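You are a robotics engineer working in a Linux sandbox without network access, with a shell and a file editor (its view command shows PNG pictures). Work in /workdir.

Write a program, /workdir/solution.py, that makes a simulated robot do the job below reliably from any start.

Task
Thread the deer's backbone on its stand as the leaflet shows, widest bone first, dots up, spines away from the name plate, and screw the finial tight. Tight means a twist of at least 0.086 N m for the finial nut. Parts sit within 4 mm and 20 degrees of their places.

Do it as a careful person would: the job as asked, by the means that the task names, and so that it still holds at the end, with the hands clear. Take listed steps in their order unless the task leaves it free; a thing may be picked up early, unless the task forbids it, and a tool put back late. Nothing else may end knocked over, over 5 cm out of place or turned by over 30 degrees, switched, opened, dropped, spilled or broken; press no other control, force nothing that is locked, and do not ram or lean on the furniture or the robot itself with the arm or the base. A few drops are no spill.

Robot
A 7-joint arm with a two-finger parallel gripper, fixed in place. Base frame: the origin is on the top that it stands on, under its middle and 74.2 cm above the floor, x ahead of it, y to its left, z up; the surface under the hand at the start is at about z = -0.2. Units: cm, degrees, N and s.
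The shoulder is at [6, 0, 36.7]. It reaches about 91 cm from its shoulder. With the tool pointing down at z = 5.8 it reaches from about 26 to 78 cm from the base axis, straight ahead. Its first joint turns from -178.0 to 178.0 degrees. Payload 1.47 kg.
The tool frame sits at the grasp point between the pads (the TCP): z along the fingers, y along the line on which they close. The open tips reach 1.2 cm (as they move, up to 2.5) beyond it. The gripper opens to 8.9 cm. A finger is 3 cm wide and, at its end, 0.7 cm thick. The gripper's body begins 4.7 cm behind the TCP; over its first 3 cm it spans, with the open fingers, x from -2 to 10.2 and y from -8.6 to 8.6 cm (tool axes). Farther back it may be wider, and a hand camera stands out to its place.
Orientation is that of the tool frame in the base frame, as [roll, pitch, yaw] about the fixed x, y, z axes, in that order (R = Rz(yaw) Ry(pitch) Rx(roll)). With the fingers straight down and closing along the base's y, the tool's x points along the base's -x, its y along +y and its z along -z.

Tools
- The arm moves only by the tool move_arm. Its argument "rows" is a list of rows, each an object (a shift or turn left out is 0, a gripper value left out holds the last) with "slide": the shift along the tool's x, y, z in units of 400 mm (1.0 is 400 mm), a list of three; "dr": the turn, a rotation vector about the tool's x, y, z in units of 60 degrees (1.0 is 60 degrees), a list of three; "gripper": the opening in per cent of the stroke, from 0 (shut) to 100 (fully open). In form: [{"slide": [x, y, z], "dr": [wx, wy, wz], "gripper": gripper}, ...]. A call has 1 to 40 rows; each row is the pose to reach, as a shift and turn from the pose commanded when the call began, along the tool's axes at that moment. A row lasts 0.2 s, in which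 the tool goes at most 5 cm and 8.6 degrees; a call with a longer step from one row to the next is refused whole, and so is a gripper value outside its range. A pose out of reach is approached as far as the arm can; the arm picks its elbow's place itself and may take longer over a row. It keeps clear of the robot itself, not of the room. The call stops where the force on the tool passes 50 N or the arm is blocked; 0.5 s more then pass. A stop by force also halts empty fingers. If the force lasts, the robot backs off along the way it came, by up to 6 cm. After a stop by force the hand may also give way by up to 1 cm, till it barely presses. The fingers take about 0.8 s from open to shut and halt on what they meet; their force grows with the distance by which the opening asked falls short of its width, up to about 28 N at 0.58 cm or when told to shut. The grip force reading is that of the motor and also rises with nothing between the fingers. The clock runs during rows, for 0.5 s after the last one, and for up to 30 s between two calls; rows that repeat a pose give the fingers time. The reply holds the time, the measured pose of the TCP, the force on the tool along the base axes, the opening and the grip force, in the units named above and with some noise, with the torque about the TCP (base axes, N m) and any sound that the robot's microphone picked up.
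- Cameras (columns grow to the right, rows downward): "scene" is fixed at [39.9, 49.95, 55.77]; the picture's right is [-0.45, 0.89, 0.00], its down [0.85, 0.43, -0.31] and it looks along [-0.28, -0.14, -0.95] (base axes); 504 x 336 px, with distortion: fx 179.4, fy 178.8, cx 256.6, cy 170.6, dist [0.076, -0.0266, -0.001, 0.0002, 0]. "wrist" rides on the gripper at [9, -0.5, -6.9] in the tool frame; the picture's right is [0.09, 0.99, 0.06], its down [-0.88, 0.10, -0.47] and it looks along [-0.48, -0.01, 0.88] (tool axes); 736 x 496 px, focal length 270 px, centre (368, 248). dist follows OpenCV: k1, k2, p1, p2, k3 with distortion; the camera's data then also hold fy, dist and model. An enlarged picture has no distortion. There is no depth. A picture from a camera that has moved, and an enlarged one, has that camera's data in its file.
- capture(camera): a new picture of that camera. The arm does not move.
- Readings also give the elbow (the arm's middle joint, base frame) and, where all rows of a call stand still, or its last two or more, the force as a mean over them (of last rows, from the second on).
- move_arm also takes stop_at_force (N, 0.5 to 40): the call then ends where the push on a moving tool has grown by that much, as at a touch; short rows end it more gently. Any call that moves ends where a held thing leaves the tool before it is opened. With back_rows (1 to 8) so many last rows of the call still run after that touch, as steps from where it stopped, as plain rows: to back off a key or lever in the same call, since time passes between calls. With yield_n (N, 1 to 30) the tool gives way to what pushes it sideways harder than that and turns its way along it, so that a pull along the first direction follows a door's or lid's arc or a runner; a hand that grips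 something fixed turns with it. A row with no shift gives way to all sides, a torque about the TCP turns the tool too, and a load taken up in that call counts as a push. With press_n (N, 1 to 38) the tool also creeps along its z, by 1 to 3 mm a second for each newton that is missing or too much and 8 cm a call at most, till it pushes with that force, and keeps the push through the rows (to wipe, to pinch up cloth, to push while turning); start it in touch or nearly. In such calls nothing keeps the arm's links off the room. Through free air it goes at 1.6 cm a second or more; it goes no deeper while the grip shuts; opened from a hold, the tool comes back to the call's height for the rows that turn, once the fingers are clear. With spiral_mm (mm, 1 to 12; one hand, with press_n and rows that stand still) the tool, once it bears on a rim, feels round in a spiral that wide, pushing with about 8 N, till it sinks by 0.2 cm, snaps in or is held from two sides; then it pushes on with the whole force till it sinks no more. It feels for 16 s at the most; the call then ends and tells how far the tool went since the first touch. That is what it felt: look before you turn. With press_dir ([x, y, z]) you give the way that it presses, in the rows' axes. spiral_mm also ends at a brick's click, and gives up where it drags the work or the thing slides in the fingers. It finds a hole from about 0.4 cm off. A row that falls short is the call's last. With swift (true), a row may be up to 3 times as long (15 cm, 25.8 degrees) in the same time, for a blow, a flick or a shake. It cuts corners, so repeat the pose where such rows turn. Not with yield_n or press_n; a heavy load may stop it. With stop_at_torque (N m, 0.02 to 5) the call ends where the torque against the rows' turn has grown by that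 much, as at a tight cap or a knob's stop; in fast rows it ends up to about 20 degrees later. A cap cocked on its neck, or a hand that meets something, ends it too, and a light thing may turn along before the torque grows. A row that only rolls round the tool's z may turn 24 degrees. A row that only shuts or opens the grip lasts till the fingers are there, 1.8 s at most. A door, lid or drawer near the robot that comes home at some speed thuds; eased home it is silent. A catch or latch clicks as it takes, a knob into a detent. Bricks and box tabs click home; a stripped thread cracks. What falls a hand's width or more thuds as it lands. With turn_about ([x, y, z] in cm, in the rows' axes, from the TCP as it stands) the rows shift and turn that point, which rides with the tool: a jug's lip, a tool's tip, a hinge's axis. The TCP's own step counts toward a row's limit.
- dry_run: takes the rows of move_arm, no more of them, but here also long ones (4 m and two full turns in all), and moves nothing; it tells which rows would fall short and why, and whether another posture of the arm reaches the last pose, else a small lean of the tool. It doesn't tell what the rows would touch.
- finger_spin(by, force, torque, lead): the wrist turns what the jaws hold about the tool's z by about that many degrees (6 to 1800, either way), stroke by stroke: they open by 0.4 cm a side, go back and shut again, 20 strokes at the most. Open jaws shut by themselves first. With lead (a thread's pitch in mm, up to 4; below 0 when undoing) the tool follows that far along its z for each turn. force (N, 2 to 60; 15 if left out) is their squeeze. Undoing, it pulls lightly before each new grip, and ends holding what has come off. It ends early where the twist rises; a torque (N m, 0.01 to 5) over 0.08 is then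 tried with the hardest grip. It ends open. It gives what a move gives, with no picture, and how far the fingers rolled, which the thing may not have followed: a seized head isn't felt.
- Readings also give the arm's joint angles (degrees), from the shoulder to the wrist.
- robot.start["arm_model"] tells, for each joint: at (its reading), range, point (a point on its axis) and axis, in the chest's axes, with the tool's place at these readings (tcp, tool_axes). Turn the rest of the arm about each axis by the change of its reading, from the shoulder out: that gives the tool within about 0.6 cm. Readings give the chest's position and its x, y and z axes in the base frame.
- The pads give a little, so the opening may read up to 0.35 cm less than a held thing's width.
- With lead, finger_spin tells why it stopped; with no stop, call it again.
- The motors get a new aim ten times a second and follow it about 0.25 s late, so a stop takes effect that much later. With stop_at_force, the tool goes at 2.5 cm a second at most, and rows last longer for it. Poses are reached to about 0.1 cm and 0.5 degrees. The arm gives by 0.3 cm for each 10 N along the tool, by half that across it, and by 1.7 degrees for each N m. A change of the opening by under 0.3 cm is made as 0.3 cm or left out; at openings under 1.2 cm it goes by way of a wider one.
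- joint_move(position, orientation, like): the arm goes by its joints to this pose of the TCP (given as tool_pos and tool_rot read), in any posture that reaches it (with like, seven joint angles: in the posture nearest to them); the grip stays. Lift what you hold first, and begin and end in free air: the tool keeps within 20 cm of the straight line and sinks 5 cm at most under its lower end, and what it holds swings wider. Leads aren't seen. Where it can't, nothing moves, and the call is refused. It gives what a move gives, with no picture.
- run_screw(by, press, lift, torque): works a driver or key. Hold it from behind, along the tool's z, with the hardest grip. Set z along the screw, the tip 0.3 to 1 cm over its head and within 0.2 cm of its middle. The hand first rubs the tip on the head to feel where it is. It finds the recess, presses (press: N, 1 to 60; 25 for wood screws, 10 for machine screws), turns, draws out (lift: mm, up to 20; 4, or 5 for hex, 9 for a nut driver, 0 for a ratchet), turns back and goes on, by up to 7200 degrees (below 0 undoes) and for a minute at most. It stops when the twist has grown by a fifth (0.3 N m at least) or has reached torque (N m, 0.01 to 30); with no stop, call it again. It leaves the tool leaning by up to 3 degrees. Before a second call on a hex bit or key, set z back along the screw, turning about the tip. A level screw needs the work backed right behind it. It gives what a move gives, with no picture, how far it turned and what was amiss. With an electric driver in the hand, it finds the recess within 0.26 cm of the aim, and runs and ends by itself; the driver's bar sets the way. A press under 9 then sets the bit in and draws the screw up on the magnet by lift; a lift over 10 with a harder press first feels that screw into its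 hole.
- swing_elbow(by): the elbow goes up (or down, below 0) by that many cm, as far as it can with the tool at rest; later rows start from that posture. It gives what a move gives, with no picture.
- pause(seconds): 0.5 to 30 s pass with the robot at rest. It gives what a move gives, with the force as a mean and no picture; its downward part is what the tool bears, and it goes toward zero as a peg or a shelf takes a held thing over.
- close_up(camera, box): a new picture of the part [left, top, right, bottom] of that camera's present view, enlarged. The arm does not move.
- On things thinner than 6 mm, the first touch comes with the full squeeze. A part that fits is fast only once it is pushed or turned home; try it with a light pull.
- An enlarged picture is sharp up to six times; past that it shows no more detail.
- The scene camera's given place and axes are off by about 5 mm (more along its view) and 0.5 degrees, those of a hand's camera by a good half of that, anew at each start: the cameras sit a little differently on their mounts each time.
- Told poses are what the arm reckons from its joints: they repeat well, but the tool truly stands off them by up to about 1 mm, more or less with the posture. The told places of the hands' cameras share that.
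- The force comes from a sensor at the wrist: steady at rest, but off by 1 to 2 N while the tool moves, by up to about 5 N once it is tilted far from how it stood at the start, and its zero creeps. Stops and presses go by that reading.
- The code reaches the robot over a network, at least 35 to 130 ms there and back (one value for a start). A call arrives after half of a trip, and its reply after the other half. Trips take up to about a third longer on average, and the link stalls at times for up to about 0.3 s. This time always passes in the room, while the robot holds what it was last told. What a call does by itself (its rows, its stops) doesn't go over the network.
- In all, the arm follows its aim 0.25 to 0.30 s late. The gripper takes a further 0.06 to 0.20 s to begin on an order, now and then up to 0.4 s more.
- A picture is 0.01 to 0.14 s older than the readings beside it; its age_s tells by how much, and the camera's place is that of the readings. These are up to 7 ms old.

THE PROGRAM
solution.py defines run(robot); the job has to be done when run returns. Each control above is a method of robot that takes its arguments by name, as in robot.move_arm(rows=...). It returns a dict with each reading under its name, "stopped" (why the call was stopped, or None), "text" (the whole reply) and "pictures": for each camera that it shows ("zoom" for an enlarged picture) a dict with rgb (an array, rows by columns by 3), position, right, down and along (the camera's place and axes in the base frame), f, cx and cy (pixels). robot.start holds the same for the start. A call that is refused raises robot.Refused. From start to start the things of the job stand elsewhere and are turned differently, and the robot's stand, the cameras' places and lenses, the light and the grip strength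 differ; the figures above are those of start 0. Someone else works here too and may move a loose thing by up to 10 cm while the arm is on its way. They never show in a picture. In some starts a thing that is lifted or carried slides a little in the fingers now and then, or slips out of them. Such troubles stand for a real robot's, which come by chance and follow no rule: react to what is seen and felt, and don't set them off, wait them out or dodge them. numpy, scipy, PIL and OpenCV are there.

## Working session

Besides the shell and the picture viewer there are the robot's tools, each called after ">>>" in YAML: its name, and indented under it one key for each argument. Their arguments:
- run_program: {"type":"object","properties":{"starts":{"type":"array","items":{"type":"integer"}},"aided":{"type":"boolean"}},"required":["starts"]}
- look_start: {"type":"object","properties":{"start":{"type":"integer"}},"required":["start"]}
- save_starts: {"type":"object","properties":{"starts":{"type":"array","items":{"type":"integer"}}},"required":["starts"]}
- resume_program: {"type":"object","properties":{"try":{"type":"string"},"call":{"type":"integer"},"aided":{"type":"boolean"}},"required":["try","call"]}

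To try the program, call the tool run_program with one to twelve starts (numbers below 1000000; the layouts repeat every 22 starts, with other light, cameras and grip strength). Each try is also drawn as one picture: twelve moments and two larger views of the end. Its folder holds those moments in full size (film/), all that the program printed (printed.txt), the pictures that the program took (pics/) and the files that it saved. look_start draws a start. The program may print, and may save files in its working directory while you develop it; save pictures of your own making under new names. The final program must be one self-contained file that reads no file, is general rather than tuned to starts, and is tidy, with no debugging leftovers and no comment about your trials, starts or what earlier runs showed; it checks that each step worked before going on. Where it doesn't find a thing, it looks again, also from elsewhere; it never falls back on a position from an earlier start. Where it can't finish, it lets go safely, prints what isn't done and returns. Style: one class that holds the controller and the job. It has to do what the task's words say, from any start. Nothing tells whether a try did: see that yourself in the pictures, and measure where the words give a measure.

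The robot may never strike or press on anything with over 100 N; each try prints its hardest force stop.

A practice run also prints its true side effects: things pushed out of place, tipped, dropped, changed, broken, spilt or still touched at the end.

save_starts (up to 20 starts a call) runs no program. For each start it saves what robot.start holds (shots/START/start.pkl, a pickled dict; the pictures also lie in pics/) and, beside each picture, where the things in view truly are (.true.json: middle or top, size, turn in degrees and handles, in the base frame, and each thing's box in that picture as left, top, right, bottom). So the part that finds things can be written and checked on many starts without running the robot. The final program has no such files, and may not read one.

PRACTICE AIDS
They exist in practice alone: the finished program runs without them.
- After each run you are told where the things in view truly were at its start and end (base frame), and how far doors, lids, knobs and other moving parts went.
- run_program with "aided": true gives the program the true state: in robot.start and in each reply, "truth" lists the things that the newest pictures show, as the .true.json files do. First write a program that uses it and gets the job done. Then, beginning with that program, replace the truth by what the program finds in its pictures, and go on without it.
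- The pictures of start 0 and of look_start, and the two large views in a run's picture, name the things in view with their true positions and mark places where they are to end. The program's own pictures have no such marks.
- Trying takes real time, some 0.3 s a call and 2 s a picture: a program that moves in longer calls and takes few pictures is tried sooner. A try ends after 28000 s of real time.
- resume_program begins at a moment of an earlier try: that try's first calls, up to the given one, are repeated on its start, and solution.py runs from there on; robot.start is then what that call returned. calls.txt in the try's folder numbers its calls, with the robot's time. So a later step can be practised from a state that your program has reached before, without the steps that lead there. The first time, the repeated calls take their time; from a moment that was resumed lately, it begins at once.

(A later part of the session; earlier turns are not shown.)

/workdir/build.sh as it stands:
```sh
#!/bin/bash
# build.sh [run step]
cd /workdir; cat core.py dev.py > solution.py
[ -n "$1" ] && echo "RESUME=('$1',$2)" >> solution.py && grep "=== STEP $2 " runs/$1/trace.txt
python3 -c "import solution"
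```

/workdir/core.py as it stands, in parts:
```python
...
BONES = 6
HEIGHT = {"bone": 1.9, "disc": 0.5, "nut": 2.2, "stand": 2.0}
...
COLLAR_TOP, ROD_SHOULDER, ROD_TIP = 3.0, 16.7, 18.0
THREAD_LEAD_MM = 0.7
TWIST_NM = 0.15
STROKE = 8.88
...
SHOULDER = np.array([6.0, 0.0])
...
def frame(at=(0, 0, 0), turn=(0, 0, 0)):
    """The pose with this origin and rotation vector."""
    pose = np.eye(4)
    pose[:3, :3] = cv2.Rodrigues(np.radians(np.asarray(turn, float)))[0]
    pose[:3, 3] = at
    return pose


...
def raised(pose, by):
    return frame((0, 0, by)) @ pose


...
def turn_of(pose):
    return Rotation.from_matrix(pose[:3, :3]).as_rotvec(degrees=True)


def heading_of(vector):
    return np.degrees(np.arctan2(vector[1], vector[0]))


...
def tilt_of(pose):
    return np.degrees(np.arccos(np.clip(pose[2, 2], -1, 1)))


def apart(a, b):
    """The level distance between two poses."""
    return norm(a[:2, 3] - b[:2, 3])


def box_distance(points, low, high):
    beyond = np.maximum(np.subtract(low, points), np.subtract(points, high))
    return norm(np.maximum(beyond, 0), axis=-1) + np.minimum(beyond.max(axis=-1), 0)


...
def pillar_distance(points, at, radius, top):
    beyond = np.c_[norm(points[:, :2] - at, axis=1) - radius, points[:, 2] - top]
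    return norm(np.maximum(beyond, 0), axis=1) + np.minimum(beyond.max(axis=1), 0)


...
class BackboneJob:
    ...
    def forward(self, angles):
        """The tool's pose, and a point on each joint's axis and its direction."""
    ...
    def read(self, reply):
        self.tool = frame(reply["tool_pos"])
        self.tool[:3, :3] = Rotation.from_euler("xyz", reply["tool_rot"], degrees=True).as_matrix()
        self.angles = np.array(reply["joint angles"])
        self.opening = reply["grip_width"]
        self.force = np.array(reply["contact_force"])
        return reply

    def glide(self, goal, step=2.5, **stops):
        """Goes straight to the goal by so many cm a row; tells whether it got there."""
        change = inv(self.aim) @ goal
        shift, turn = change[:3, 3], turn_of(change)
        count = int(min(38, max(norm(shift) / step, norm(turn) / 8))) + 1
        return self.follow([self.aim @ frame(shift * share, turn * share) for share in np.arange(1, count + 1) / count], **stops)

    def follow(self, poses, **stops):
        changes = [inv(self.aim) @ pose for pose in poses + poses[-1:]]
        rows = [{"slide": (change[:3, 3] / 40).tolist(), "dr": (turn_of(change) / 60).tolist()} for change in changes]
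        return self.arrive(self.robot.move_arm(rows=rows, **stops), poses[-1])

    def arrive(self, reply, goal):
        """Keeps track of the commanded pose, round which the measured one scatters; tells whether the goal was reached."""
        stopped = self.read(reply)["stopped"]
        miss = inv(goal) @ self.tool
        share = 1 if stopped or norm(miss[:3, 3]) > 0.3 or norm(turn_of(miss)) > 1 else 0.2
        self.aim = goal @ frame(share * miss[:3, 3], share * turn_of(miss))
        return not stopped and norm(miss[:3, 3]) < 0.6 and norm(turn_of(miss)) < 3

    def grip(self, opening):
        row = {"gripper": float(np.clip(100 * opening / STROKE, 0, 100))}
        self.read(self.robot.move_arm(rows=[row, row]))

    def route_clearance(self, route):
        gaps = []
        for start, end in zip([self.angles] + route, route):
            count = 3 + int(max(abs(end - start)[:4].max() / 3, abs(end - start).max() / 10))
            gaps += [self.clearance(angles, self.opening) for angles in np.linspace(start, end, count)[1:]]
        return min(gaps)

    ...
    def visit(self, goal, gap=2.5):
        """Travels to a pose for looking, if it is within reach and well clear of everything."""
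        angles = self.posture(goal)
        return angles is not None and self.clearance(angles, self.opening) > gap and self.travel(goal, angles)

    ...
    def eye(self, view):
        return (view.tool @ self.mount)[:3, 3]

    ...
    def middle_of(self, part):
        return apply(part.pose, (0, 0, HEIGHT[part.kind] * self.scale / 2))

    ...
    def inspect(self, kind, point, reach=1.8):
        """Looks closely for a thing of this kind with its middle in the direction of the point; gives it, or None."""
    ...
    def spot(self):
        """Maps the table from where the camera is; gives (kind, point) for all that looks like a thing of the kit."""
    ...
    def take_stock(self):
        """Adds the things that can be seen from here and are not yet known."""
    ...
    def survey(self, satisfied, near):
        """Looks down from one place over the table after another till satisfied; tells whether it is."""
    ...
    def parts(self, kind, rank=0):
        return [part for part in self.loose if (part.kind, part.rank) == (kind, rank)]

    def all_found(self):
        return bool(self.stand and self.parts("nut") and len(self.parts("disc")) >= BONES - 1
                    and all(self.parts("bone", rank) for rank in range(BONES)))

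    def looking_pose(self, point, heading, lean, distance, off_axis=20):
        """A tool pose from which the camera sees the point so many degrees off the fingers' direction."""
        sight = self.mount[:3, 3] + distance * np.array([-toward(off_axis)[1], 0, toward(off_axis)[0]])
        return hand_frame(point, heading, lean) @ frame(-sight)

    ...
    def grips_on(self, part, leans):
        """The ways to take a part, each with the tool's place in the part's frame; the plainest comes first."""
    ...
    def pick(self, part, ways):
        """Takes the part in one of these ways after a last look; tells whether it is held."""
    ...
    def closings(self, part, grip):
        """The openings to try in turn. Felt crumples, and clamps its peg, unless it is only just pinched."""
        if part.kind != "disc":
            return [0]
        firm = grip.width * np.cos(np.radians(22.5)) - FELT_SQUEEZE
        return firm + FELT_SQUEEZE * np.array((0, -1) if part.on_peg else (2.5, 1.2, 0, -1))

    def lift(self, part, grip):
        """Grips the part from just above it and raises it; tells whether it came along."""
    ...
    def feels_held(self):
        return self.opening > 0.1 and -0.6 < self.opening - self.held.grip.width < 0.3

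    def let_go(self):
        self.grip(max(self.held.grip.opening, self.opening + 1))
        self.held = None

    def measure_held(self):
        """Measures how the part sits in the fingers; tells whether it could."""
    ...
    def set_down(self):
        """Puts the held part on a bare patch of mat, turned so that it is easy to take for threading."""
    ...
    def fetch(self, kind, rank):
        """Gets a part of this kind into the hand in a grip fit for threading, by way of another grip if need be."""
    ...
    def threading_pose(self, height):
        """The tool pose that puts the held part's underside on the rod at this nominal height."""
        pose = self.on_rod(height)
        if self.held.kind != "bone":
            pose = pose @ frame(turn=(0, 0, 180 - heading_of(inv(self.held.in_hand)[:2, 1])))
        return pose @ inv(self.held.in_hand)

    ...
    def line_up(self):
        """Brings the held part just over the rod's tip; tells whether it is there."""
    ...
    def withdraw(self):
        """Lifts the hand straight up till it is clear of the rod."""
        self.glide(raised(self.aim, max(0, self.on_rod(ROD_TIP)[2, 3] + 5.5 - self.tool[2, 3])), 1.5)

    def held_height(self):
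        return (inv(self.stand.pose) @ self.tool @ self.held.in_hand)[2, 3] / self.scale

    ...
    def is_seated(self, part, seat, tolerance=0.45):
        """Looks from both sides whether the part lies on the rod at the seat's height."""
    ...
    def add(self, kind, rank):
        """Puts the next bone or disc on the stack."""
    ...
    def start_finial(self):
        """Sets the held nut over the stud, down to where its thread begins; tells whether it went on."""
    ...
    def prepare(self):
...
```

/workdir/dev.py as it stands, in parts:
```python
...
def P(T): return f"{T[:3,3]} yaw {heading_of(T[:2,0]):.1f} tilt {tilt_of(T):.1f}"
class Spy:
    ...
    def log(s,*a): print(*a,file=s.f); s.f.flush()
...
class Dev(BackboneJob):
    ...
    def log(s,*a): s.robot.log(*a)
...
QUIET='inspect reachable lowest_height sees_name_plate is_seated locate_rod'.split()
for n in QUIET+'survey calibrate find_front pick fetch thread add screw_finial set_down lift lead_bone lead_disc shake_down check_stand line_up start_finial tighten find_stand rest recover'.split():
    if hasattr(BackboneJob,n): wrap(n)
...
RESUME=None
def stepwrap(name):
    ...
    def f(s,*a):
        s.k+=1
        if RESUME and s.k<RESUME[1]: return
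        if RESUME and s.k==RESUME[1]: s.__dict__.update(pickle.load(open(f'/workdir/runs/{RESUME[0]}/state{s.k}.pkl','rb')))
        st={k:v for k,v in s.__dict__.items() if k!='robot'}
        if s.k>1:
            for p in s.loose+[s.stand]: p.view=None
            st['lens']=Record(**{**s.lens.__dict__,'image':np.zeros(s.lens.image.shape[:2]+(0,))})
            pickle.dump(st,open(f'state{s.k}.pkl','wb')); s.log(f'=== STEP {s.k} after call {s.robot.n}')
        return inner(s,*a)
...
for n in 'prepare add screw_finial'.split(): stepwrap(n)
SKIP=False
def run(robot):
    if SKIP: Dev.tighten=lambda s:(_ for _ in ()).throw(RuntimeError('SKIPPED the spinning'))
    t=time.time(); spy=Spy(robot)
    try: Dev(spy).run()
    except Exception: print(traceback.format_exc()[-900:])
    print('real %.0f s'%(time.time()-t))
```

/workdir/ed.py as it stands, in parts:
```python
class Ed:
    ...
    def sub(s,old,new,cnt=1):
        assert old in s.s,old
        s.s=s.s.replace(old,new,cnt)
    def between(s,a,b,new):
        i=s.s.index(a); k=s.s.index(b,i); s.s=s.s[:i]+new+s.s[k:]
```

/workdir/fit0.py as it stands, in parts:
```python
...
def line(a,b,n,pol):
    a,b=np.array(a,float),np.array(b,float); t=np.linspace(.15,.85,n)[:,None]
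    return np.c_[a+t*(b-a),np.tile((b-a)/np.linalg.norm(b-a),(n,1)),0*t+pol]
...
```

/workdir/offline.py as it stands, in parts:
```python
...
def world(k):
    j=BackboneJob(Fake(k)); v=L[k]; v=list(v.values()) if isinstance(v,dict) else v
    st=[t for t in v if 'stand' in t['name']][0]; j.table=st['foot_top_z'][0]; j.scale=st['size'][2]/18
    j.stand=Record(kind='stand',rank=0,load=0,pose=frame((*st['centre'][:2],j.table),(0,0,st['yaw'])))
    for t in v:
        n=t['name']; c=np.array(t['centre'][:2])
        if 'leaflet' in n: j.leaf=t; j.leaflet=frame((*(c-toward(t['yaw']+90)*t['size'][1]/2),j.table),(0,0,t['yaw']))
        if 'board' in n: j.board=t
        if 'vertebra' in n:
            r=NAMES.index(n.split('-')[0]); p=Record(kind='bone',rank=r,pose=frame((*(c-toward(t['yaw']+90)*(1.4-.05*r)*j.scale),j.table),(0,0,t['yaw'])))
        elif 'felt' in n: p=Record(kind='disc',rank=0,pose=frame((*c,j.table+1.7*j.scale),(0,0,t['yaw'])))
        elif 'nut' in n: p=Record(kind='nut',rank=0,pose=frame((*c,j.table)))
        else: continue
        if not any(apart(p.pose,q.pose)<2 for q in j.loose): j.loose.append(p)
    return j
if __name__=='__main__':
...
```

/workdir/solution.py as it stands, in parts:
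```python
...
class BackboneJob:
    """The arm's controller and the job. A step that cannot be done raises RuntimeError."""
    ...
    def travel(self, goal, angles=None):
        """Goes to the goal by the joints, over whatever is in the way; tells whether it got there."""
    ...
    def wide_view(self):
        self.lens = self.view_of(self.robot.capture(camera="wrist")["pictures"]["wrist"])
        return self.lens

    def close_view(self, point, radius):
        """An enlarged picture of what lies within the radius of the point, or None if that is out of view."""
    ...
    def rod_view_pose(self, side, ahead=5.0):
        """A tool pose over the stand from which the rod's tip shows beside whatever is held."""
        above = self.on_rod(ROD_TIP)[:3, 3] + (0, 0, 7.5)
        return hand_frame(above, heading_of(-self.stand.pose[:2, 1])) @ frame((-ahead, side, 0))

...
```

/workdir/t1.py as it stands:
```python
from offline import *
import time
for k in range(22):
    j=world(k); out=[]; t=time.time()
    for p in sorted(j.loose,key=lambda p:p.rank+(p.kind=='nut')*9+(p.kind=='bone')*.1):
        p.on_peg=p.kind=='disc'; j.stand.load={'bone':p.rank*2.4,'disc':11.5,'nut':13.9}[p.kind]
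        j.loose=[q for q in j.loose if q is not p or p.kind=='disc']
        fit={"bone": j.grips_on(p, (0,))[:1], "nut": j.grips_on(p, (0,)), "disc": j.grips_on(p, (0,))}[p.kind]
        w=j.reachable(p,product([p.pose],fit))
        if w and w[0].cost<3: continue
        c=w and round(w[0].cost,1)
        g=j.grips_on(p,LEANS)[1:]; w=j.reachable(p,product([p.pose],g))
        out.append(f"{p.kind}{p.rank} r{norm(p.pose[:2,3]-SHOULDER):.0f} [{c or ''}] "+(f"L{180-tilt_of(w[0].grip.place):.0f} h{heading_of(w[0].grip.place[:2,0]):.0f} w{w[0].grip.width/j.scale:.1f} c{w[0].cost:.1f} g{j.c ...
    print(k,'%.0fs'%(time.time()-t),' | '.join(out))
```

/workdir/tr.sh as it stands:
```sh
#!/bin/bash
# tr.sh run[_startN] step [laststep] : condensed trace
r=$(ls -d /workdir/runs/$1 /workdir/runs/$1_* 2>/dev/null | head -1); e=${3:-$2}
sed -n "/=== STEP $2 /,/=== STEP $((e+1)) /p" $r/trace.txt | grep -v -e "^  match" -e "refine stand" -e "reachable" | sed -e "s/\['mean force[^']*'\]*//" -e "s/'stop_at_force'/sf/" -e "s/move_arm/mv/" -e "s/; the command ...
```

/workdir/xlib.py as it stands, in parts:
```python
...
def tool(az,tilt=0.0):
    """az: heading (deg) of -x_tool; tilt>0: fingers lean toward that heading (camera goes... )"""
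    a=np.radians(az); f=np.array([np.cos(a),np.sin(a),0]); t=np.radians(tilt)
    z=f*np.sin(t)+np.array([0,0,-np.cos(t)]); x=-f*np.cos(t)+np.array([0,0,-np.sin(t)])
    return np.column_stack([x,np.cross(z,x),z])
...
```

```bash
cd /workdir && W=200 ./tr.sh 022_start12 2 | sed -n '/> line_up/,$p' | head -70; W=200 ./tr.sh 022_start9 6 | sed -n '/> line_up/,$p' | head -50
```

```text
> line_up
> check_stand
   #115 t93.2 joint_move   [-0.76, -37.86, 25.97] F [0.3, 0.5, -0.1] Tz 0.0 w 0.36 25.3 q [-110  -11   10  140    3   51  170]  
   #116 t95.2 joint_move   [24.2, -19.87, 23.81] F [0.6, 0.3, -0.2] Tz 0.0 w 0.36 25.8 q [-48 -34   1 163   0  51 135]  
< inspect stand0 [ 18.94 -24.16  -0.33] yaw 86.9 (1.0s)
< check_stand True (4.9s)
   #119 t97.1 mv 5  [23.68, -28.98, 23.73] F [0.4, 0.5, -0.3] Tz 0.0 w 0.36 25.7  
  refine tip pic[86, 87] q0.85 [ 18.93 -24.18  -0.23] yaw -93.1 d [-0.04 -0.03  0.1 ]
  refine tip pic[86, 87] q0.85 [ 18.92 -24.18  -0.23] yaw -93.1 d [-0. -0.  0.]
< locate_rod True (2.9s)
  refine bone pic[88] q0.96 [ 19.42 -28.73  20.91] yaw -93.0 tilt 0.3 d [ 0.01  0.01 -0.01]
held True ([4.329, -0.009, 2.832], 'axis', array([-0.1 , -0.08]))
   #122 t98.6 mv 3  [23.21, -24.42, 22.03] F [0.2, 0.1, -0.4] Tz 0.0 w 0.36 25.0  
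   #123 t99.6 mv 2  [23.26, -24.33, 19.74] F [0.4, 0.3, -0.3] Tz 0.01 w 0.36 25.3  
  refine bone pic[89] q0.96 [ 18.94 -24.12  16.91] yaw -92.9 d [-0.  0.  0.]
held True ([4.332, -0.008, 2.829], 'axis', array([-0.16, -0.17]))
   #125 t100.8 mv 2  [23.25, -24.38, 19.49] F [0.0, 0.1, -0.1] Tz 0.01 w 0.36 25.6  
< line_up True (12.8s)
> lead_bone 3.0
   #126 t102.5 mv 22 {sf: 3} [23.25, -24.43, 19.11] F [0.3, 0.1, -0.2] Tz 0.0 w 0.36 25.9 STOP stopped in row 6: the force on the tool changed by as much as was asked
< lead_bone False (2.0s)
   #127 t103.7 mv 3  [23.26, -24.41, 21.9] F [0.2, 0.2, 0.2] Tz 0.0 w 0.36 25.7  
> fetch bone 0
  refine bone pic[90] q0.96 [ 18.96 -24.13  19.08] yaw -93.4 d [ 0. -0.  0.]
held True ([4.329, -0.008, 2.828], 'axis', array([-0.08, -0.08]))
< fetch None (0.8s)
> line_up
> check_stand
   #129 t104.8 joint_move   [24.15, -19.9, 23.94] F [0.3, 0.2, -0.4] Tz -0.01 w 0.36 26.0 q [-48 -35   1 163   1  52 135]  
< inspect stand0 [ 18.93 -24.16  -0.33] yaw 87.0 (0.8s)
< check_stand True (2.0s)
   #132 t106.8 mv 5  [23.63, -28.97, 23.88] F [0.2, 0.3, -0.1] Tz 0.01 w 0.36 25.4  
  refine tip pic[92, 93] q0.80 [ 18.9  -24.19  -0.23] yaw -93.0 d [-0.02 -0.02 -0.  ]
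  refine tip pic[92, 93] q0.80 [ 18.9  -24.19  -0.23] yaw -93.0 d [-0. -0.  0.]
< locate_rod True (3.7s)
  refine bone pic[94] q0.96 [ 19.33 -28.72  21.05] yaw -93.0 d [-0.01  0.    0.01]
held True ([4.336, -0.006, 2.822], 'axis', array([-0.25, -0.18]))
   #135 t108.3 mv 3  [23.22, -24.39, 22.03] F [0.4, 0.3, 0.2] Tz 0.01 w 0.36 25.7  
   #136 t109.3 mv 2  [23.14, -24.38, 19.69] F [0.3, 0.3, -0.2] Tz 0.0 w 0.36 25.2  
  refine bone pic[95] q0.96 [ 18.86 -24.13  16.86] yaw -93.0 tilt 0.2 d [ 0. -0. -0.]
held True ([4.333, -0.009, 2.825], 'axis', array([-0.21, -0.14]))
   #138 t110.5 mv 2  [23.21, -24.43, 19.56] F [0.2, 0.2, -0.4] Tz 0.0 w 0.36 25.3  
< line_up True (10.9s)
> lead_bone 3.0
   #139 t115.5 mv 22 {sf: 3} [23.23, -24.43, 17.68] F [0.4, 0.4, -0.6] Tz 0.0 w 0.36 25.6  
   #140 t117.3 mv 6 {sf: 4} [23.19, -24.38, 17.31] F [0.6, 0.3, 0.0] Tz 0.01 w 0.36 25.0  
< lowest_height 3.8999999999999986 (0.0s)
   #141 t123.8 mv 29 {sf: 5} [23.25, -24.43, 6.25] F [0.5, 0.3, -0.3] Tz 0.01 w 0.36 25.7  
< lead_bone True (13.1s)
   #142 t125.2 mv 2  [23.24, -24.43, 6.24] F [0.7, 0.2, 0.0] Tz 0.01 w 2.2 0.1  
   #143 t128.2 mv 12  [23.23, -24.4, 21.9] F [0.4, 0.1, -0.2] Tz 0.0 w 2.2 0.1  
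   #144 t129.2 joint_move   [24.13, -19.92, 23.97] F [0.4, 0.3, 0.1] Tz 0.0 w 2.2 0.0 q [-47 -35   0 163   0  52 136]  
   #146 t130.5 joint_move   [23.66, -29.0, 23.93] F [0.4, 0.3, -0.1] Tz 0.0 w 2.2 0.0 q [-58 -18   0 151   0  48 124]  
  refine bone pic[96, 97] q0.82 [ 18.94 -24.14   2.38] yaw -93.2 d [ 0.03 -0.01 -0.16]
< is_seated True (3.2s)
< add None (58.1s)
=== STEP 3 after call 147
> line_up
> check_stand
   #189 t259.8 joint_move   [42.88, 55.62, 14.53] F [0.7, -0.2, 0.3] Tz 0.0 w 0.0 18.7 q [ 56  51   1  72  -1  56 -10] STOP the held thing left the tool
< check_stand False (2.6s)
< line_up False (2.6s)
   #190 t261.2 mv 2  [42.88, 55.61, 14.34] F [0.3, -0.3, 0.1] Tz 0.01 w 2.2 0.1  
   #191 t263.2 mv 7  [42.9, 55.6, 22.04] F [0.2, 0.1, 0.1] Tz 0.01 w 2.2 0.1  
   #192 t266.2 joint_move   [38.34, 49.45, 24.09] F [0.2, -0.2, 0.1] Tz 0.0 w 2.2 0.0 q [  54   28    3   94   -2   58 -119]  
   #194 t267.6 joint_move   [37.82, 40.41, 24.06] F [0.0, -0.2, -0.3] Tz 0.01 w 2.2 0.0 q [  49   14    3  115   -1   51 -124]  
  refine bone pic[74, 75] q0.34 [32.72 45.74  6.8 ] yaw -91.3 d [ 0.02  0.03 -0.15]
   #196 t269.7 joint_move   [35.35, 49.62, 24.05] F [0.2, -0.3, 0.2] Tz 0.01 w 2.2 0.0 q [  57   25    3   98   -1   56 -116]  
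   #198 t271.1 joint_move   [34.87, 40.58, 24.1] F [-0.1, -0.2, 0.1] Tz 0.01 w 2.2 0.1 q [  52   11    3  118   -1   50 -122]  
  refine bone pic[76, 77] q0.41 [32.61 45.7   7.03] yaw -93.9 d [-0.05 -0.02  0.08]
< is_seated False (7.8s)
> shake_down bone2 [33.1  45.25  6.95] yaw -93.1 [42.88 55.62 14.53] yaw 66.8 tilt 179.5
   #200 t275.1 joint_move   [42.85, 55.61, 22.09] F [0.2, -0.3, 0.0] Tz 0.0 w 2.2 0.1 q [ 57  45  -1  69   0  65 -11]  
   #201 t279.7 mv 20 {sf: 3} [42.87, 55.6, 14.52] F [0.3, -0.4, 0.0] Tz 0.02 w 2.2 0.0  
   #202 t281.2 mv 2  [42.88, 55.6, 14.52] F [0.0, -0.2, 0.0] Tz 0.01 w 0.4 0.0  
   #203 t285.4 mv 18 {sf: 6} [42.9, 55.58, 15.35] F [0.1, -0.3, -0.4] Tz 0.0 w 0.4 0.1  
   #204 t286.9 mv 2  [42.9, 55.58, 15.34] F [0.1, -0.2, 0.0] Tz 0.01 w 2.68 0.1  
   #205 t288.7 mv 6  [42.92, 55.63, 22.07] F [-0.2, -0.3, 0.0] Tz 0.01 w 2.68 0.1  
< shake_down None (11.0s)
   #206 t291.9 joint_move   [38.42, 49.45, 24.07] F [0.0, -0.3, 0.1] Tz 0.01 w 2.68 0.0 q [  54   28    4   94   -2   58 -119]  
   #208 t294.0 joint_move   [37.92, 40.51, 23.95] F [0.0, -0.2, 0.2] Tz 0.01 w 2.68 0.2 q [  48   14    4  114   -1   52 -124]  
  refine bone pic[78, 79] q0.35 [32.7  45.75  6.84] yaw -93.4 d [ 0.    0.03 -0.11]
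   #210 t296.2 joint_move   [35.34, 49.68, 24.04] F [0.0, -0.5, 0.0] Tz 0.01 w 2.68 0.0 q [  57   25    3   98   -1   56 -116]  
   #212 t297.5 joint_move   [34.88, 40.61, 24.07] F [-0.2, -0.2, -0.2] Tz 0.01 w 2.68 0.0 q [  52   11    2  118    0   50 -122]  
  refine bone pic[80, 81] q0.37 [32.59 45.68  7.12] yaw -91.2 d [-0.07 -0.04  0.17]
< is_seated False (8.4s)
> fetch bone 2
   #214 t299.4 mv 2  [34.86, 40.62, 24.1] F [0.0, -0.1, 0.1] Tz 0.01 w 8.88 0.0  
> survey  [34.86 40.62]
   #215 t302.6 joint_move   [35.73, 29.66, 35.03] F [0.2, -0.3, 0.2] Tz 0.03 w 8.88 0.1 q [ 42 -24   2 143   2  41  -1]  
spot pic 82 [('bone', [32.0, 7.0]), ('bone', [21.0, 36.0]), ('bone', [30.0, 43.0]), ('bone', [47.0, 60.0]), ('bone', [50.0, 25.0]), ('bone', [54.0, 52.0]), ('bone', [51.0, 34.0]), ('bone', [32.0, 50.0
  refine bone pic[83] q0.25 [31.36 44.03 -0.37] yaw -63.5 d [-0.03  0.05  0.12]
  refine bone pic[83] q0.21 [31.23 44.12 -0.81] yaw -63.5 tilt 2.1 d [-0.16  0.13 -0.32]
  refine bone pic[83] q0.22 [32.05 42.72  0.91] yaw -88.1 tilt 29.2 d [ 0.11 -0.22  0.33]
  refine bone pic[83] q0.37 [31.59 42.96  3.57] yaw 67.4 tilt 94.9 d [ 0.39 -0.51  2.46]
< inspect None (2.0s)
  refine bone pic[84] q0.83 [48.41 60.03 -0.5 ] yaw 106.4 d [ 0.03 -0.02 -0.01]
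< inspect bone2 [48.41 60.02 -0.49] yaw 106.4 (1.4s)
  refine bone pic[85] q0.17 [54.51 52.95 -0.87] yaw 56.1 d [ 0.09  0.21 -0.39]
  refine bone pic[85] q0.22 [55.31 54.22 -3.27] yaw 54.0 tilt 8.3 d [ 0.88  1.48 -2.78]
  refine bone pic[85] q0.27 [52.07 51.25  3.03] yaw 78.5 tilt 29.4 d [-0.75 -0.98  2.44]
  refine bone pic[85] q0.31 [55.34 54.61 -1.18] yaw -87.3 tilt 82.3 d [ 0.4   1.   -2.29]
< inspect None (1.9s)
  refine bone pic[86] q0.21 [32.86 48.64  0.52] yaw 145.2 d [ 0.2  -0.39  1.01]
  refine bone pic[86] q0.27 [32.71 48.32  0.93] yaw 143.0 tilt 10.3 d [ 0.04 -0.7   1.42]
  refine bone pic[86] q0.29 [32.21 48.38  1.32] yaw -89.0 tilt 25.2 d [ 0.15 -0.27  0.73]
  refine bone pic[86] q0.23 [30.21 53.28 -0.22] yaw 7.1 tilt 89.8 d [-0.44  0.47 -1.33]
```

```bash
cd /workdir && cp core.py keep/core_v3.py && cat ed.py && cat > /tmp/e.py <<'E'
from ed import Ed
with Ed() as e:
    e.sub('''        self.loose = []
        self.pegs = []
''','''        self.wanted = [each for rank in range(BONES) for each in (("disc", 0), ("bone", rank))][1:] + [("nut", 0)]
        self.loose = []
        self.dismissed = []
        self.pegs = []
''')
    e.sub('''        low[3] = 27
''','''        low[3], low[4], high[4] = 27, -90, 90
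''')
    e.sub('''            for x, front, back, z in ((6.5, -5, 5, 2), (5.5, -1.8, 0.8, min(top, 9.5)), (4, -1.8, 0.8, top),
                                      (1.7, -2, 2.7, top), (0.3, 0, 4.7, top)):
                gaps.append(self.scale * box_distance(local, (-x, front, -9), (x, back, z)))
            gaps.append(self.scale * pillar_distance(local, (0, 0), 0.8, ROD_TIP))
''','''            stack = (5.5, -1.8, 0.8, min(top, 9.5)), (4, -1.8, 0.8, top), (1.7, -1.7, 2.7, top), (0.3, 0, 4.7, top)
            for x, front, back, z in stack * bool(self.stand.load):
                gaps.append(self.scale * box_distance(local, (-x, front, COLLAR_TOP), (x, back, z)))
            gaps += [self.scale * box_distance(local, (-6.5, -5, -9), (6.5, 5, HEIGHT["stand"])) + 0.8 * fingers,
                     self.scale * pillar_distance(local, (0, 0), 2, COLLAR_TOP) + 0.6 * fingers,
                     self.scale * pillar_distance(local, (0, 0), 0.8, ROD_TIP)]
''')
    e.sub('''        gaps = [np.where(radii > 1.65, centres[:, 2] - self.table, np.inf),
''','''        fingers = radii < 1.65
        gaps = [np.where(fingers, np.inf, centres[:, 2] - self.table),
''')
    e.between('''        for least, route in product((wanted''','''    def visit(''','''        for least, route in product((wanted, wanted / 2, min(0.5, wanted - 0.5)), routes):
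            if self.route_clearance(route) >= least:
                return all(self.swing(each) for each in route)
        return False

    def swing(self, angles, splits=3):
        """Turns the joints evenly to these angles, in parts that keep the tool near a straight line.

        Where the joint move is refused, the tool is led along the same way by rows."""
        pose, halfway = self.forward(angles)[0], (self.angles + angles) / 2
        middle = self.forward(halfway)[0][:3, 3]
        bow = norm(middle - (pose + self.tool)[:3, 3] / 2)
        if splits and (bow > 14 or middle[2] < min(pose[2, 3], self.tool[2, 3]) - 3):
            return self.swing(halfway, splits - 1) and self.swing(angles, splits - 1)
        orientation = Rotation.from_matrix(pose[:3, :3]).as_euler("xyz", degrees=True)
        with suppress(self.robot.Refused):
            return self.arrive(self.robot.joint_move(position=pose[:3, 3].tolist(), orientation=orientation.tolist(),
                                                     like=angles.tolist()), pose)
        count = 2 + int(abs(angles - self.angles).sum() / 3)
        poses = [self.forward(each)[0] for each in np.linspace(self.angles, angles, count)[1:]]
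        return all(self.follow(poses[index:index + 36], stop_at_force=10) for index in range(0, len(poses), 36))

''')
    e.between('''    def take_stock(self):''','''            if norm(point[:2] - self.eye(self.lens)''','''    def take_stock(self):
        """Adds the things that are still lacking and can be seen from here."""
        for kind, point in [each for each in self.spot() if self.lacks(each[0])]:
            known = self.loose + [self.stand] * bool(self.stand)
            if any(norm(each.pose[:2, 3] - point[:2]) < 2.6 for each in known) or kind == "stand" and self.stand:
                continue
''')
    e.sub('''            if kind == "bone" and not self.calibrated:
''','''            if any(apart(each.pose, part.pose) < 3 and part.quality < min(0.75, each.quality + 0.03) for each in self.dismissed):
                continue
            if kind == "bone" and not self.calibrated:
''')
    e.between('''    def all_found(self):''','''    def looking_pose(''','''    def lacks(self, kind):
        """Whether a thing of this kind is still to be found."""
        if kind == "stand":
            return not self.stand
        return any(len(self.parts(*each)) < self.wanted.count(each) for each in self.wanted if each[0] == kind)

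    def forget(self, part):
        self.loose = [each for each in self.loose if each is not part]

    def review(self, part):
        """Looks at a known part from here; gives the sighting that replaces it, or None if it isn't there."""
        self.forget(part)
        self.read(self.robot.pause(seconds=0.5))
        seen = self.inspect(part.kind, self.middle_of(part))
        (self.loose if seen else self.dismissed).append(seen or part)
        return seen

    def find(self, kind, rank):
        """The surest and handiest loose part of this kind, searched for if none is known."""
        if not self.parts(kind, rank):
            surplus = [part for part in self.loose
                       if len(self.parts(part.kind, part.rank)) > self.wanted.count((part.kind, part.rank))]
            self.grip(STROKE)
            self.glide(raised(self.aim, max(0, 14 - self.tool[2, 3])))
            for part in surplus:
                self.forget(part)
            if not self.survey(lambda: bool(self.parts(kind, rank)), self.tool[:2, 3]):
                raise RuntimeError("it was not found")
        return min(self.parts(kind, rank),
                   key=lambda part: abs(norm(part.pose[:2, 3] - SHOULDER) - 48) + 500 * max(0, 0.75 - part.quality))

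''')
    e.between('''        self.loose = [each for each in self.loose if each is not part]
        self.read(self.robot.pause(seconds=0.5))
        seen = self.inspect(part.kind, self.middle_of(part))
        if seen is None:''','''    def closings(''','''        seen = self.review(part)
        if seen is None:
            return False
        symmetry = {"bone": 360, "disc": 45 if seen.on_peg else 1, "nut": 1}[part.kind]
        turns = round(turn_of(inv(seen.pose) @ part.pose)[2] / symmetry)
        seen.pose = seen.pose @ frame(turn=(0, 0, turns * symmetry))
        change = inv(part.pose) @ seen.pose
        return seen.rank == part.rank and norm(turn_of(change)) < 10 and norm(change[:3, 3]) < 1 and self.lift(seen, way.grip)

''')
    e.sub('''                if self.measure_held() if part.kind == "disc" else self.feels_held():
                    return True
''','''                if self.measure_held() if part.kind == "disc" else self.feels_held():
                    self.forget(part)
                    return True
''')
    e.between('''            if not self.parts(kind, rank):
                self.grip(STROKE)''','''            fit = self.grips_on(''','''            part = self.find(kind, rank)
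''')
    e.sub('''            if ways and self.pick(part, ways[attempt // 3 % len(ways):]):
                self.set_down()
''','''            if not ways:
                heading = heading_of(part.pose[:2, 3] - SHOULDER) + 137 * attempt
                if any(self.visit(self.looking_pose(self.middle_of(part), heading, 10, far)) for far in (18, 26, 36)):
                    self.review(part)
            elif self.pick(part, ways[attempt // 3 % len(ways):]):
                self.set_down()
''')
    e.between('''                if self.feels_held() or self.held_height() > ROD_TIP + 1:''','''            self.let_go()
            self.withdraw()
            if not self.is_seated''','''                if self.feels_held() or apart(self.tool @ self.held.in_hand, self.stand.pose) > 1:
                    self.withdraw()
                    continue
            part, release = self.held, self.threading_pose(min(self.held_height(), ROD_SHOULDER))
''')
    e.between('''    def start_finial(self):''','''    # ------------------------------------------------------------ the job''','''    def start_finial(self):
        """Sets the held nut over the stud, down to where its thread begins; tells whether it is there, between the fingers."""
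        nut = self.held
        if self.line_up():
            self.glide(self.threading_pose(ROD_SHOULDER + 0.3), 0.05, stop_at_force=3)
            if self.feels_held() and self.held_height() > THREAD_START + 0.25:
                self.follow([self.aim], press_n=8, spiral_mm=3)
            if self.feels_held() and self.held_height() < THREAD_START + 0.25:
                return True
        dropped_on_stud = not self.feels_held() and apart(self.tool @ nut.in_hand, self.stand.pose) < 1
        self.withdraw()
        if not (dropped_on_stud and self.is_seated(nut, THREAD_START)):
            return False
        self.grip(nut.grip.opening)
        return self.glide(self.threading_pose(ROD_TIP + 3)) and self.glide(self.threading_pose(THREAD_START), 0.4, stop_at_force=4)

    def spin(self, way):
        """Turns the nut on (1) or off (-1) till something stops it; gives the turns made and the reason."""
        turns = 0
        for _ in range(6):
            reply = self.read(self.robot.finger_spin(by=way * 1800, force=15, lead=way * THREAD_LEAD_MM,
                                                     torque=TWIST_NM if way > 0 else 2 * TWIST_NM))
            turns += abs(reply["fingers rolled"]) / 360
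            if reply["stopped"]:
                break
        self.aim = self.tool
        return turns, str(reply["stopped"])

    def tighten(self):
        """Spins the nut down and lets it go; tells whether it got tight. One that jams early is taken off again."""
        nut, height = self.held, self.held_height()
        if abs(nut.in_hand[0, 3]) > 0.15 or tilt_of(nut.in_hand) < 178:
            self.grip(nut.grip.opening)
            nut.in_hand = frame((0, nut.in_hand[1, 3], 0)) @ inv(nut.grip.place)
            self.glide(self.threading_pose(height), 0.2)
        turns, reason = self.spin(1)
        tight = "torque asked" in reason and turns > 2
        if not tight:
            self.spin(-1)
        if not self.feels_held():
            self.held = None
        self.withdraw()
        return tight

    def screw_finial(self):
        for _ in range(6):
            self.fetch("nut", 0)
            nut = self.held
            if self.start_finial() and self.tighten() and self.is_seated(nut, COLLAR_TOP + self.stand.load):
                return
        raise RuntimeError("it could not be screwed tight")

''')
    e.sub('''        self.survey(self.all_found, self.stand''','''        self.survey(lambda: not any(map(self.lacks, HEIGHT)), self.stand''')
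    e.between('''    def run(self):''','''def run(robot):''','''    def retire(self):
        """Puts down whatever is still held and lifts the hand clear."""
        self.glide(raised(self.aim, max(0, 26 - self.tool[2, 3])), 1.5, stop_at_force=8)
        if self.held:
            self.set_down()
        self.glide(raised(self.aim, max(0, 33 - self.tool[2, 3])))

    def run(self):
        try:
            self.prepare()
            while len(self.wanted) > 1:
                self.add(*self.wanted[0])
                del self.wanted[0]
            self.screw_finial()
            print("The backbone is threaded and the finial is tight.")
        except (RuntimeError, self.robot.Refused) as trouble:
            left = [{"bone": f"bone {rank + 1}", "disc": "a felt disc", "nut": "the finial"}[kind] for kind, rank in self.wanted]
            print(f"Stopped at {left[0]}: {trouble}. Not put on: {', '.join(left)}.")
        with suppress(RuntimeError, self.robot.Refused):
            self.retire()


''')
    e.sub('''COLLAR_TOP, ROD_SHOULDER, ROD_TIP = 3.0, 16.7, 18.0''','''COLLAR_TOP, ROD_SHOULDER, THREAD_START, ROD_TIP = 3.0, 16.7, 17.3, 18.0''')
E
python3 /tmp/e.py && python3 - <<'E'
import re
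s=open('/workdir/offline.py').read()
s=s.replace("        if not any(apart(p.pose,q.pose)<2 for q in j.loose): j.loose.append(p)\n","        p.roll=0; p.on_peg=p.kind=='disc'; p.quality=1\n        if not any(apart(p.pose,q.pose)<2 for q in j.loose): j.loose.append(p)\n")
open('/workdir/offline.py','w').write(s)
E
python3 t1.py
```

```text
class Ed:
    def __init__(s,f='core.py'): s.f=f; s.s=open(f).read()
    def __enter__(s): return s
    def __exit__(s,t,*a):
        if t is None: open(s.f,'w').write(s.s)
    def sub(s,old,new,cnt=1):
        assert old in s.s,old
        s.s=s.s.replace(old,new,cnt)
    def between(s,a,b,new):
        i=s.s.index(a); k=s.s.index(b,i); s.s=s.s[:i]+new+s.s[k:]
0 1s bone1 r22 [] L26 h-90 w0.4 c4.7 g2.7 | bone2 r33 [] L18 h180 w6.0 c3.4 g2.4 | bone3 r70 [] L10 h90 w0.4 c1.8 g5.3 | bone4 r79 [] L26 h180 w5.7 c4.5 g5.0
1 3s disc0 r73 [] L10 h23 w3.0 c1.8 g2.4 | bone1 r51 [4.2] L0 h180 w6.1 c5.0 g0.9 | bone2 r24 [5.0] L0 h90 w0.4 c1.5 g4.9 | bone3 r31 [] L0 h90 w0.4 c1.2 g5.1 | bone4 r15 [] L26 h52 w3.3 c7.4 g2.1 | nut0 r77 [] L18 h-15 w2.5 c2.3 g5.1
2 1s bone2 r78 [] L18 h180 w6.0 c3.4 g5.1 | bone3 r46 [3.2] L0 h180 w5.9 c2.2 g2.8 | bone4 r82 [] L42 h180 w5.7 c7.2 g4.3
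3 1s bone1 r15 [] L26 h110 w3.3 c8.8 g1.7 | bone4 r43 [] L10 h180 w5.7 c4.7 g1.3
4 1s bone4 r18 [] L18 h52 w3.3 c9.4 g2.1
5 2s disc0 r74 [] L10 h23 w3.0 c1.7 g2.4 | bone4 r20 [] L26 h90 w0.4 c4.4 g3.6 | nut0 r81 [] L26 h-15 w2.5 c4.0 g4.2
6 2s bone1 r74 [] L10 h180 w6.1 c2.5 g5.2 | bone3 r22 [] L10 h180 w5.9 c3.6 g4.1 | nut0 r17 [] L26 h-150 w2.5 c3.9 g2.3
7 0s bone1 r36 [4.0] L18 h-52 w3.3 c5.0 g3.2
8 1s disc0 r75 [] L10 h23 w3.0 c1.9 g2.4 | disc0 r80 [] L26 h22 w3.0 c3.3 g2.5 | bone4 r55 [3.6] L0 h0 w5.7 c4.6 g0.9
9 1s bone4 r80 [] L26 h0 w5.7 c4.6 g3.2 | bone5 r27 [] L0 h0 w5.6 c1.7 g5.0
10 1s disc0 r76 [] L18 h22 w3.0 c2.3 g2.5 | bone4 r15 [] L34 h0 w5.7 c6.7 g2.8
11 2s bone0 r21 [] L18 h90 w0.4 c3.8 g3.6 | bone2 r76 [] L10 h-90 w0.4 c1.8 g5.3 | bone5 r21 [3.8] L26 h-90 w0.4 c4.6 g5.1 | nut0 r75 [] L10 h-45 w2.5 c1.5 g4.1
12 1s bone2 r14 [] L26 h-90 w0.4 c5.0 g2.7 | bone3 r21 [3.4] L10 h0 w5.9 c3.9 g3.4 | bone5 r15 [] L18 h-90 w0.4 c3.7 g1.9
13 2s disc0 r72 [] L10 h23 w3.0 c1.9 g2.3 | disc0 r76 [] L10 h23 w3.0 c3.1 g2.3 | disc0 r79 [] L26 h22 w3.0 c3.2 g2.4 | bone2 r13 [] L34 h180 w6.0 c6.6 g3.0
14 0s bone1 r23 [] L18 h-90 w0.4 c4.7 g3.5
15 1s disc0 r73 [] L10 h23 w3.0 c1.7 g2.6 | bone1 r23 [] L18 h90 w0.4 c2.7 g4.0 | nut0 r34 [4.1] L0 h-105 w2.5 c4.1 g0.6
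16 1s bone0 r69 [] L0 h0 w6.3 c1.3 g3.7 | bone2 r73 [] L10 h180 w6.0 c2.8 g5.2 | bone4 r80 [] L26 h52 w3.3 c6.9 g3.8
17 0s bone1 r21 [] L18 h90 w0.4 c4.0 g3.3
18 1s bone3 r46 [] L0 h90 w0.4 c1.3 g5.1 | bone4 r19 [] L26 h90 w0.4 c5.4 g2.5
19 2s disc0 r74 [] L10 h23 w3.0 c2.0 g2.3 | disc0 r78 [] L18 h22 w3.0 c2.6 g2.5 | bone1 r20 [] L26 h0 w6.1 c6.8 g1.8 | bone4 r34 [] L18 h-52 w3.3 c5.8 g3.1
20 1s bone0 r74 [] L10 h0 w6.3 c2.5 g5.2 | bone5 r38 [5.9] L18 h90 w0.4 c6.5 g0.7
21 1s disc0 r75 [] L10 h23 w3.0 c1.9 g2.5 | bone1 r25 [5.1] L0 h180 w6.1 c4.1 g1.5
```

```bash
cd /workdir && cat > /tmp/e.py <<'E'
from ed import Ed
with Ed() as e:
    e.sub('''            if not self.survey(lambda: bool(self.parts(kind, rank)), self.tool[:2, 3]):
                raise RuntimeError("it was not found")
''','''            if not self.survey(known, near):
                self.dismissed = []
                if not self.survey(known, near):
                    raise RuntimeError("it was not found")
''')
    e.sub('''        if not self.parts(kind, rank):
            surplus =''','''        def known():
            return bool(self.parts(kind, rank))

        if not known():
            near = self.tool[:2, 3]
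            surplus =''')
with Ed('dev.py') as e:
    e.sub("tighten find_stand rest recover","tighten review spin")
    e.sub("for p in s.loose+[s.stand]: p.view=None","for p in s.loose+[s.stand]+s.dismissed: p.view=None")
    e.sub('''        st={k:v for''','''        if RESUME and s.k==RESUME[1]: s.wanted=([each for rank in range(BONES) for each in (("disc", 0), ("bone", rank))][1:] + [("nut", 0)])[s.k-2:]
        st={k:v for''')
    e.sub('''SKIP=False
''','''SKIP=False
DROPS=None   # function(rng) -> {step: [hooks]}
def _grip(s,o): s.last_grip=o; return BackboneJob.grip(s,o)
Dev.grip=_grip
PLAN={}
def drop(s,why):
    s.log('!!! DROP',why,s.held.kind,P(s.tool@s.held.in_hand)); g=s.last_grip; s.grip(s.opening+0.9); s.grip(g)
    v=s.close_view(np.r_[(s.tool@s.held.in_hand)[:2,3],0],14); cv2.imwrite(f'drop{s.k}_{why}.jpg',np.uint8(s.wide_view().image[...,::-1]))
def dropwrap(name,hook):
    inner=getattr(Dev,name)
    def f(s,*a):
        todo=PLAN.get(s.k)
        if todo and s.held:
            if todo[0]==hook: drop(s,todo.pop(0))
            elif hook=='low' and todo[0]=='mid':
                goal=s.tool.copy(); goal[:3,3]=(goal[:3,3]*.7+s.rod_view_pose(0)[:3,3]*.3); goal[2,3]=15; s.travel(goal); drop(s,todo.pop(0))
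            elif hook=='tip' and name=='line_up': pass
        r=inner(s,*a)
        if todo and s.held and name=='line_up' and todo[0]=='tip' and r: drop(s,todo.pop(0))
        return r
    setattr(Dev,name,f)
dropwrap('check_stand','low'); dropwrap('locate_rod','stand'); dropwrap('line_up','none')
''')
    e.sub('''    t=time.time(); spy=Spy(robot)
''','''    t=time.time(); spy=Spy(robot)
    if DROPS: PLAN.update(DROPS(np.random.default_rng(int(robot.start['pictures']['wrist']['rgb'].sum()) if 'wrist' in robot.start.get('pictures',{}) else 0))); print(PLAN)
''')
E
python3 /tmp/e.py && ./build.sh && cat >> solution.py <<'E'
SKIP=True
DROPS=lambda r:{int(r.choice([11,12])):[str(r.choice(['low','mid','stand','stand']))],13:[str(r.choice(['low','mid','stand','tip']))]}
E
python3 -c "import solution"
```

```text
(no output)
```

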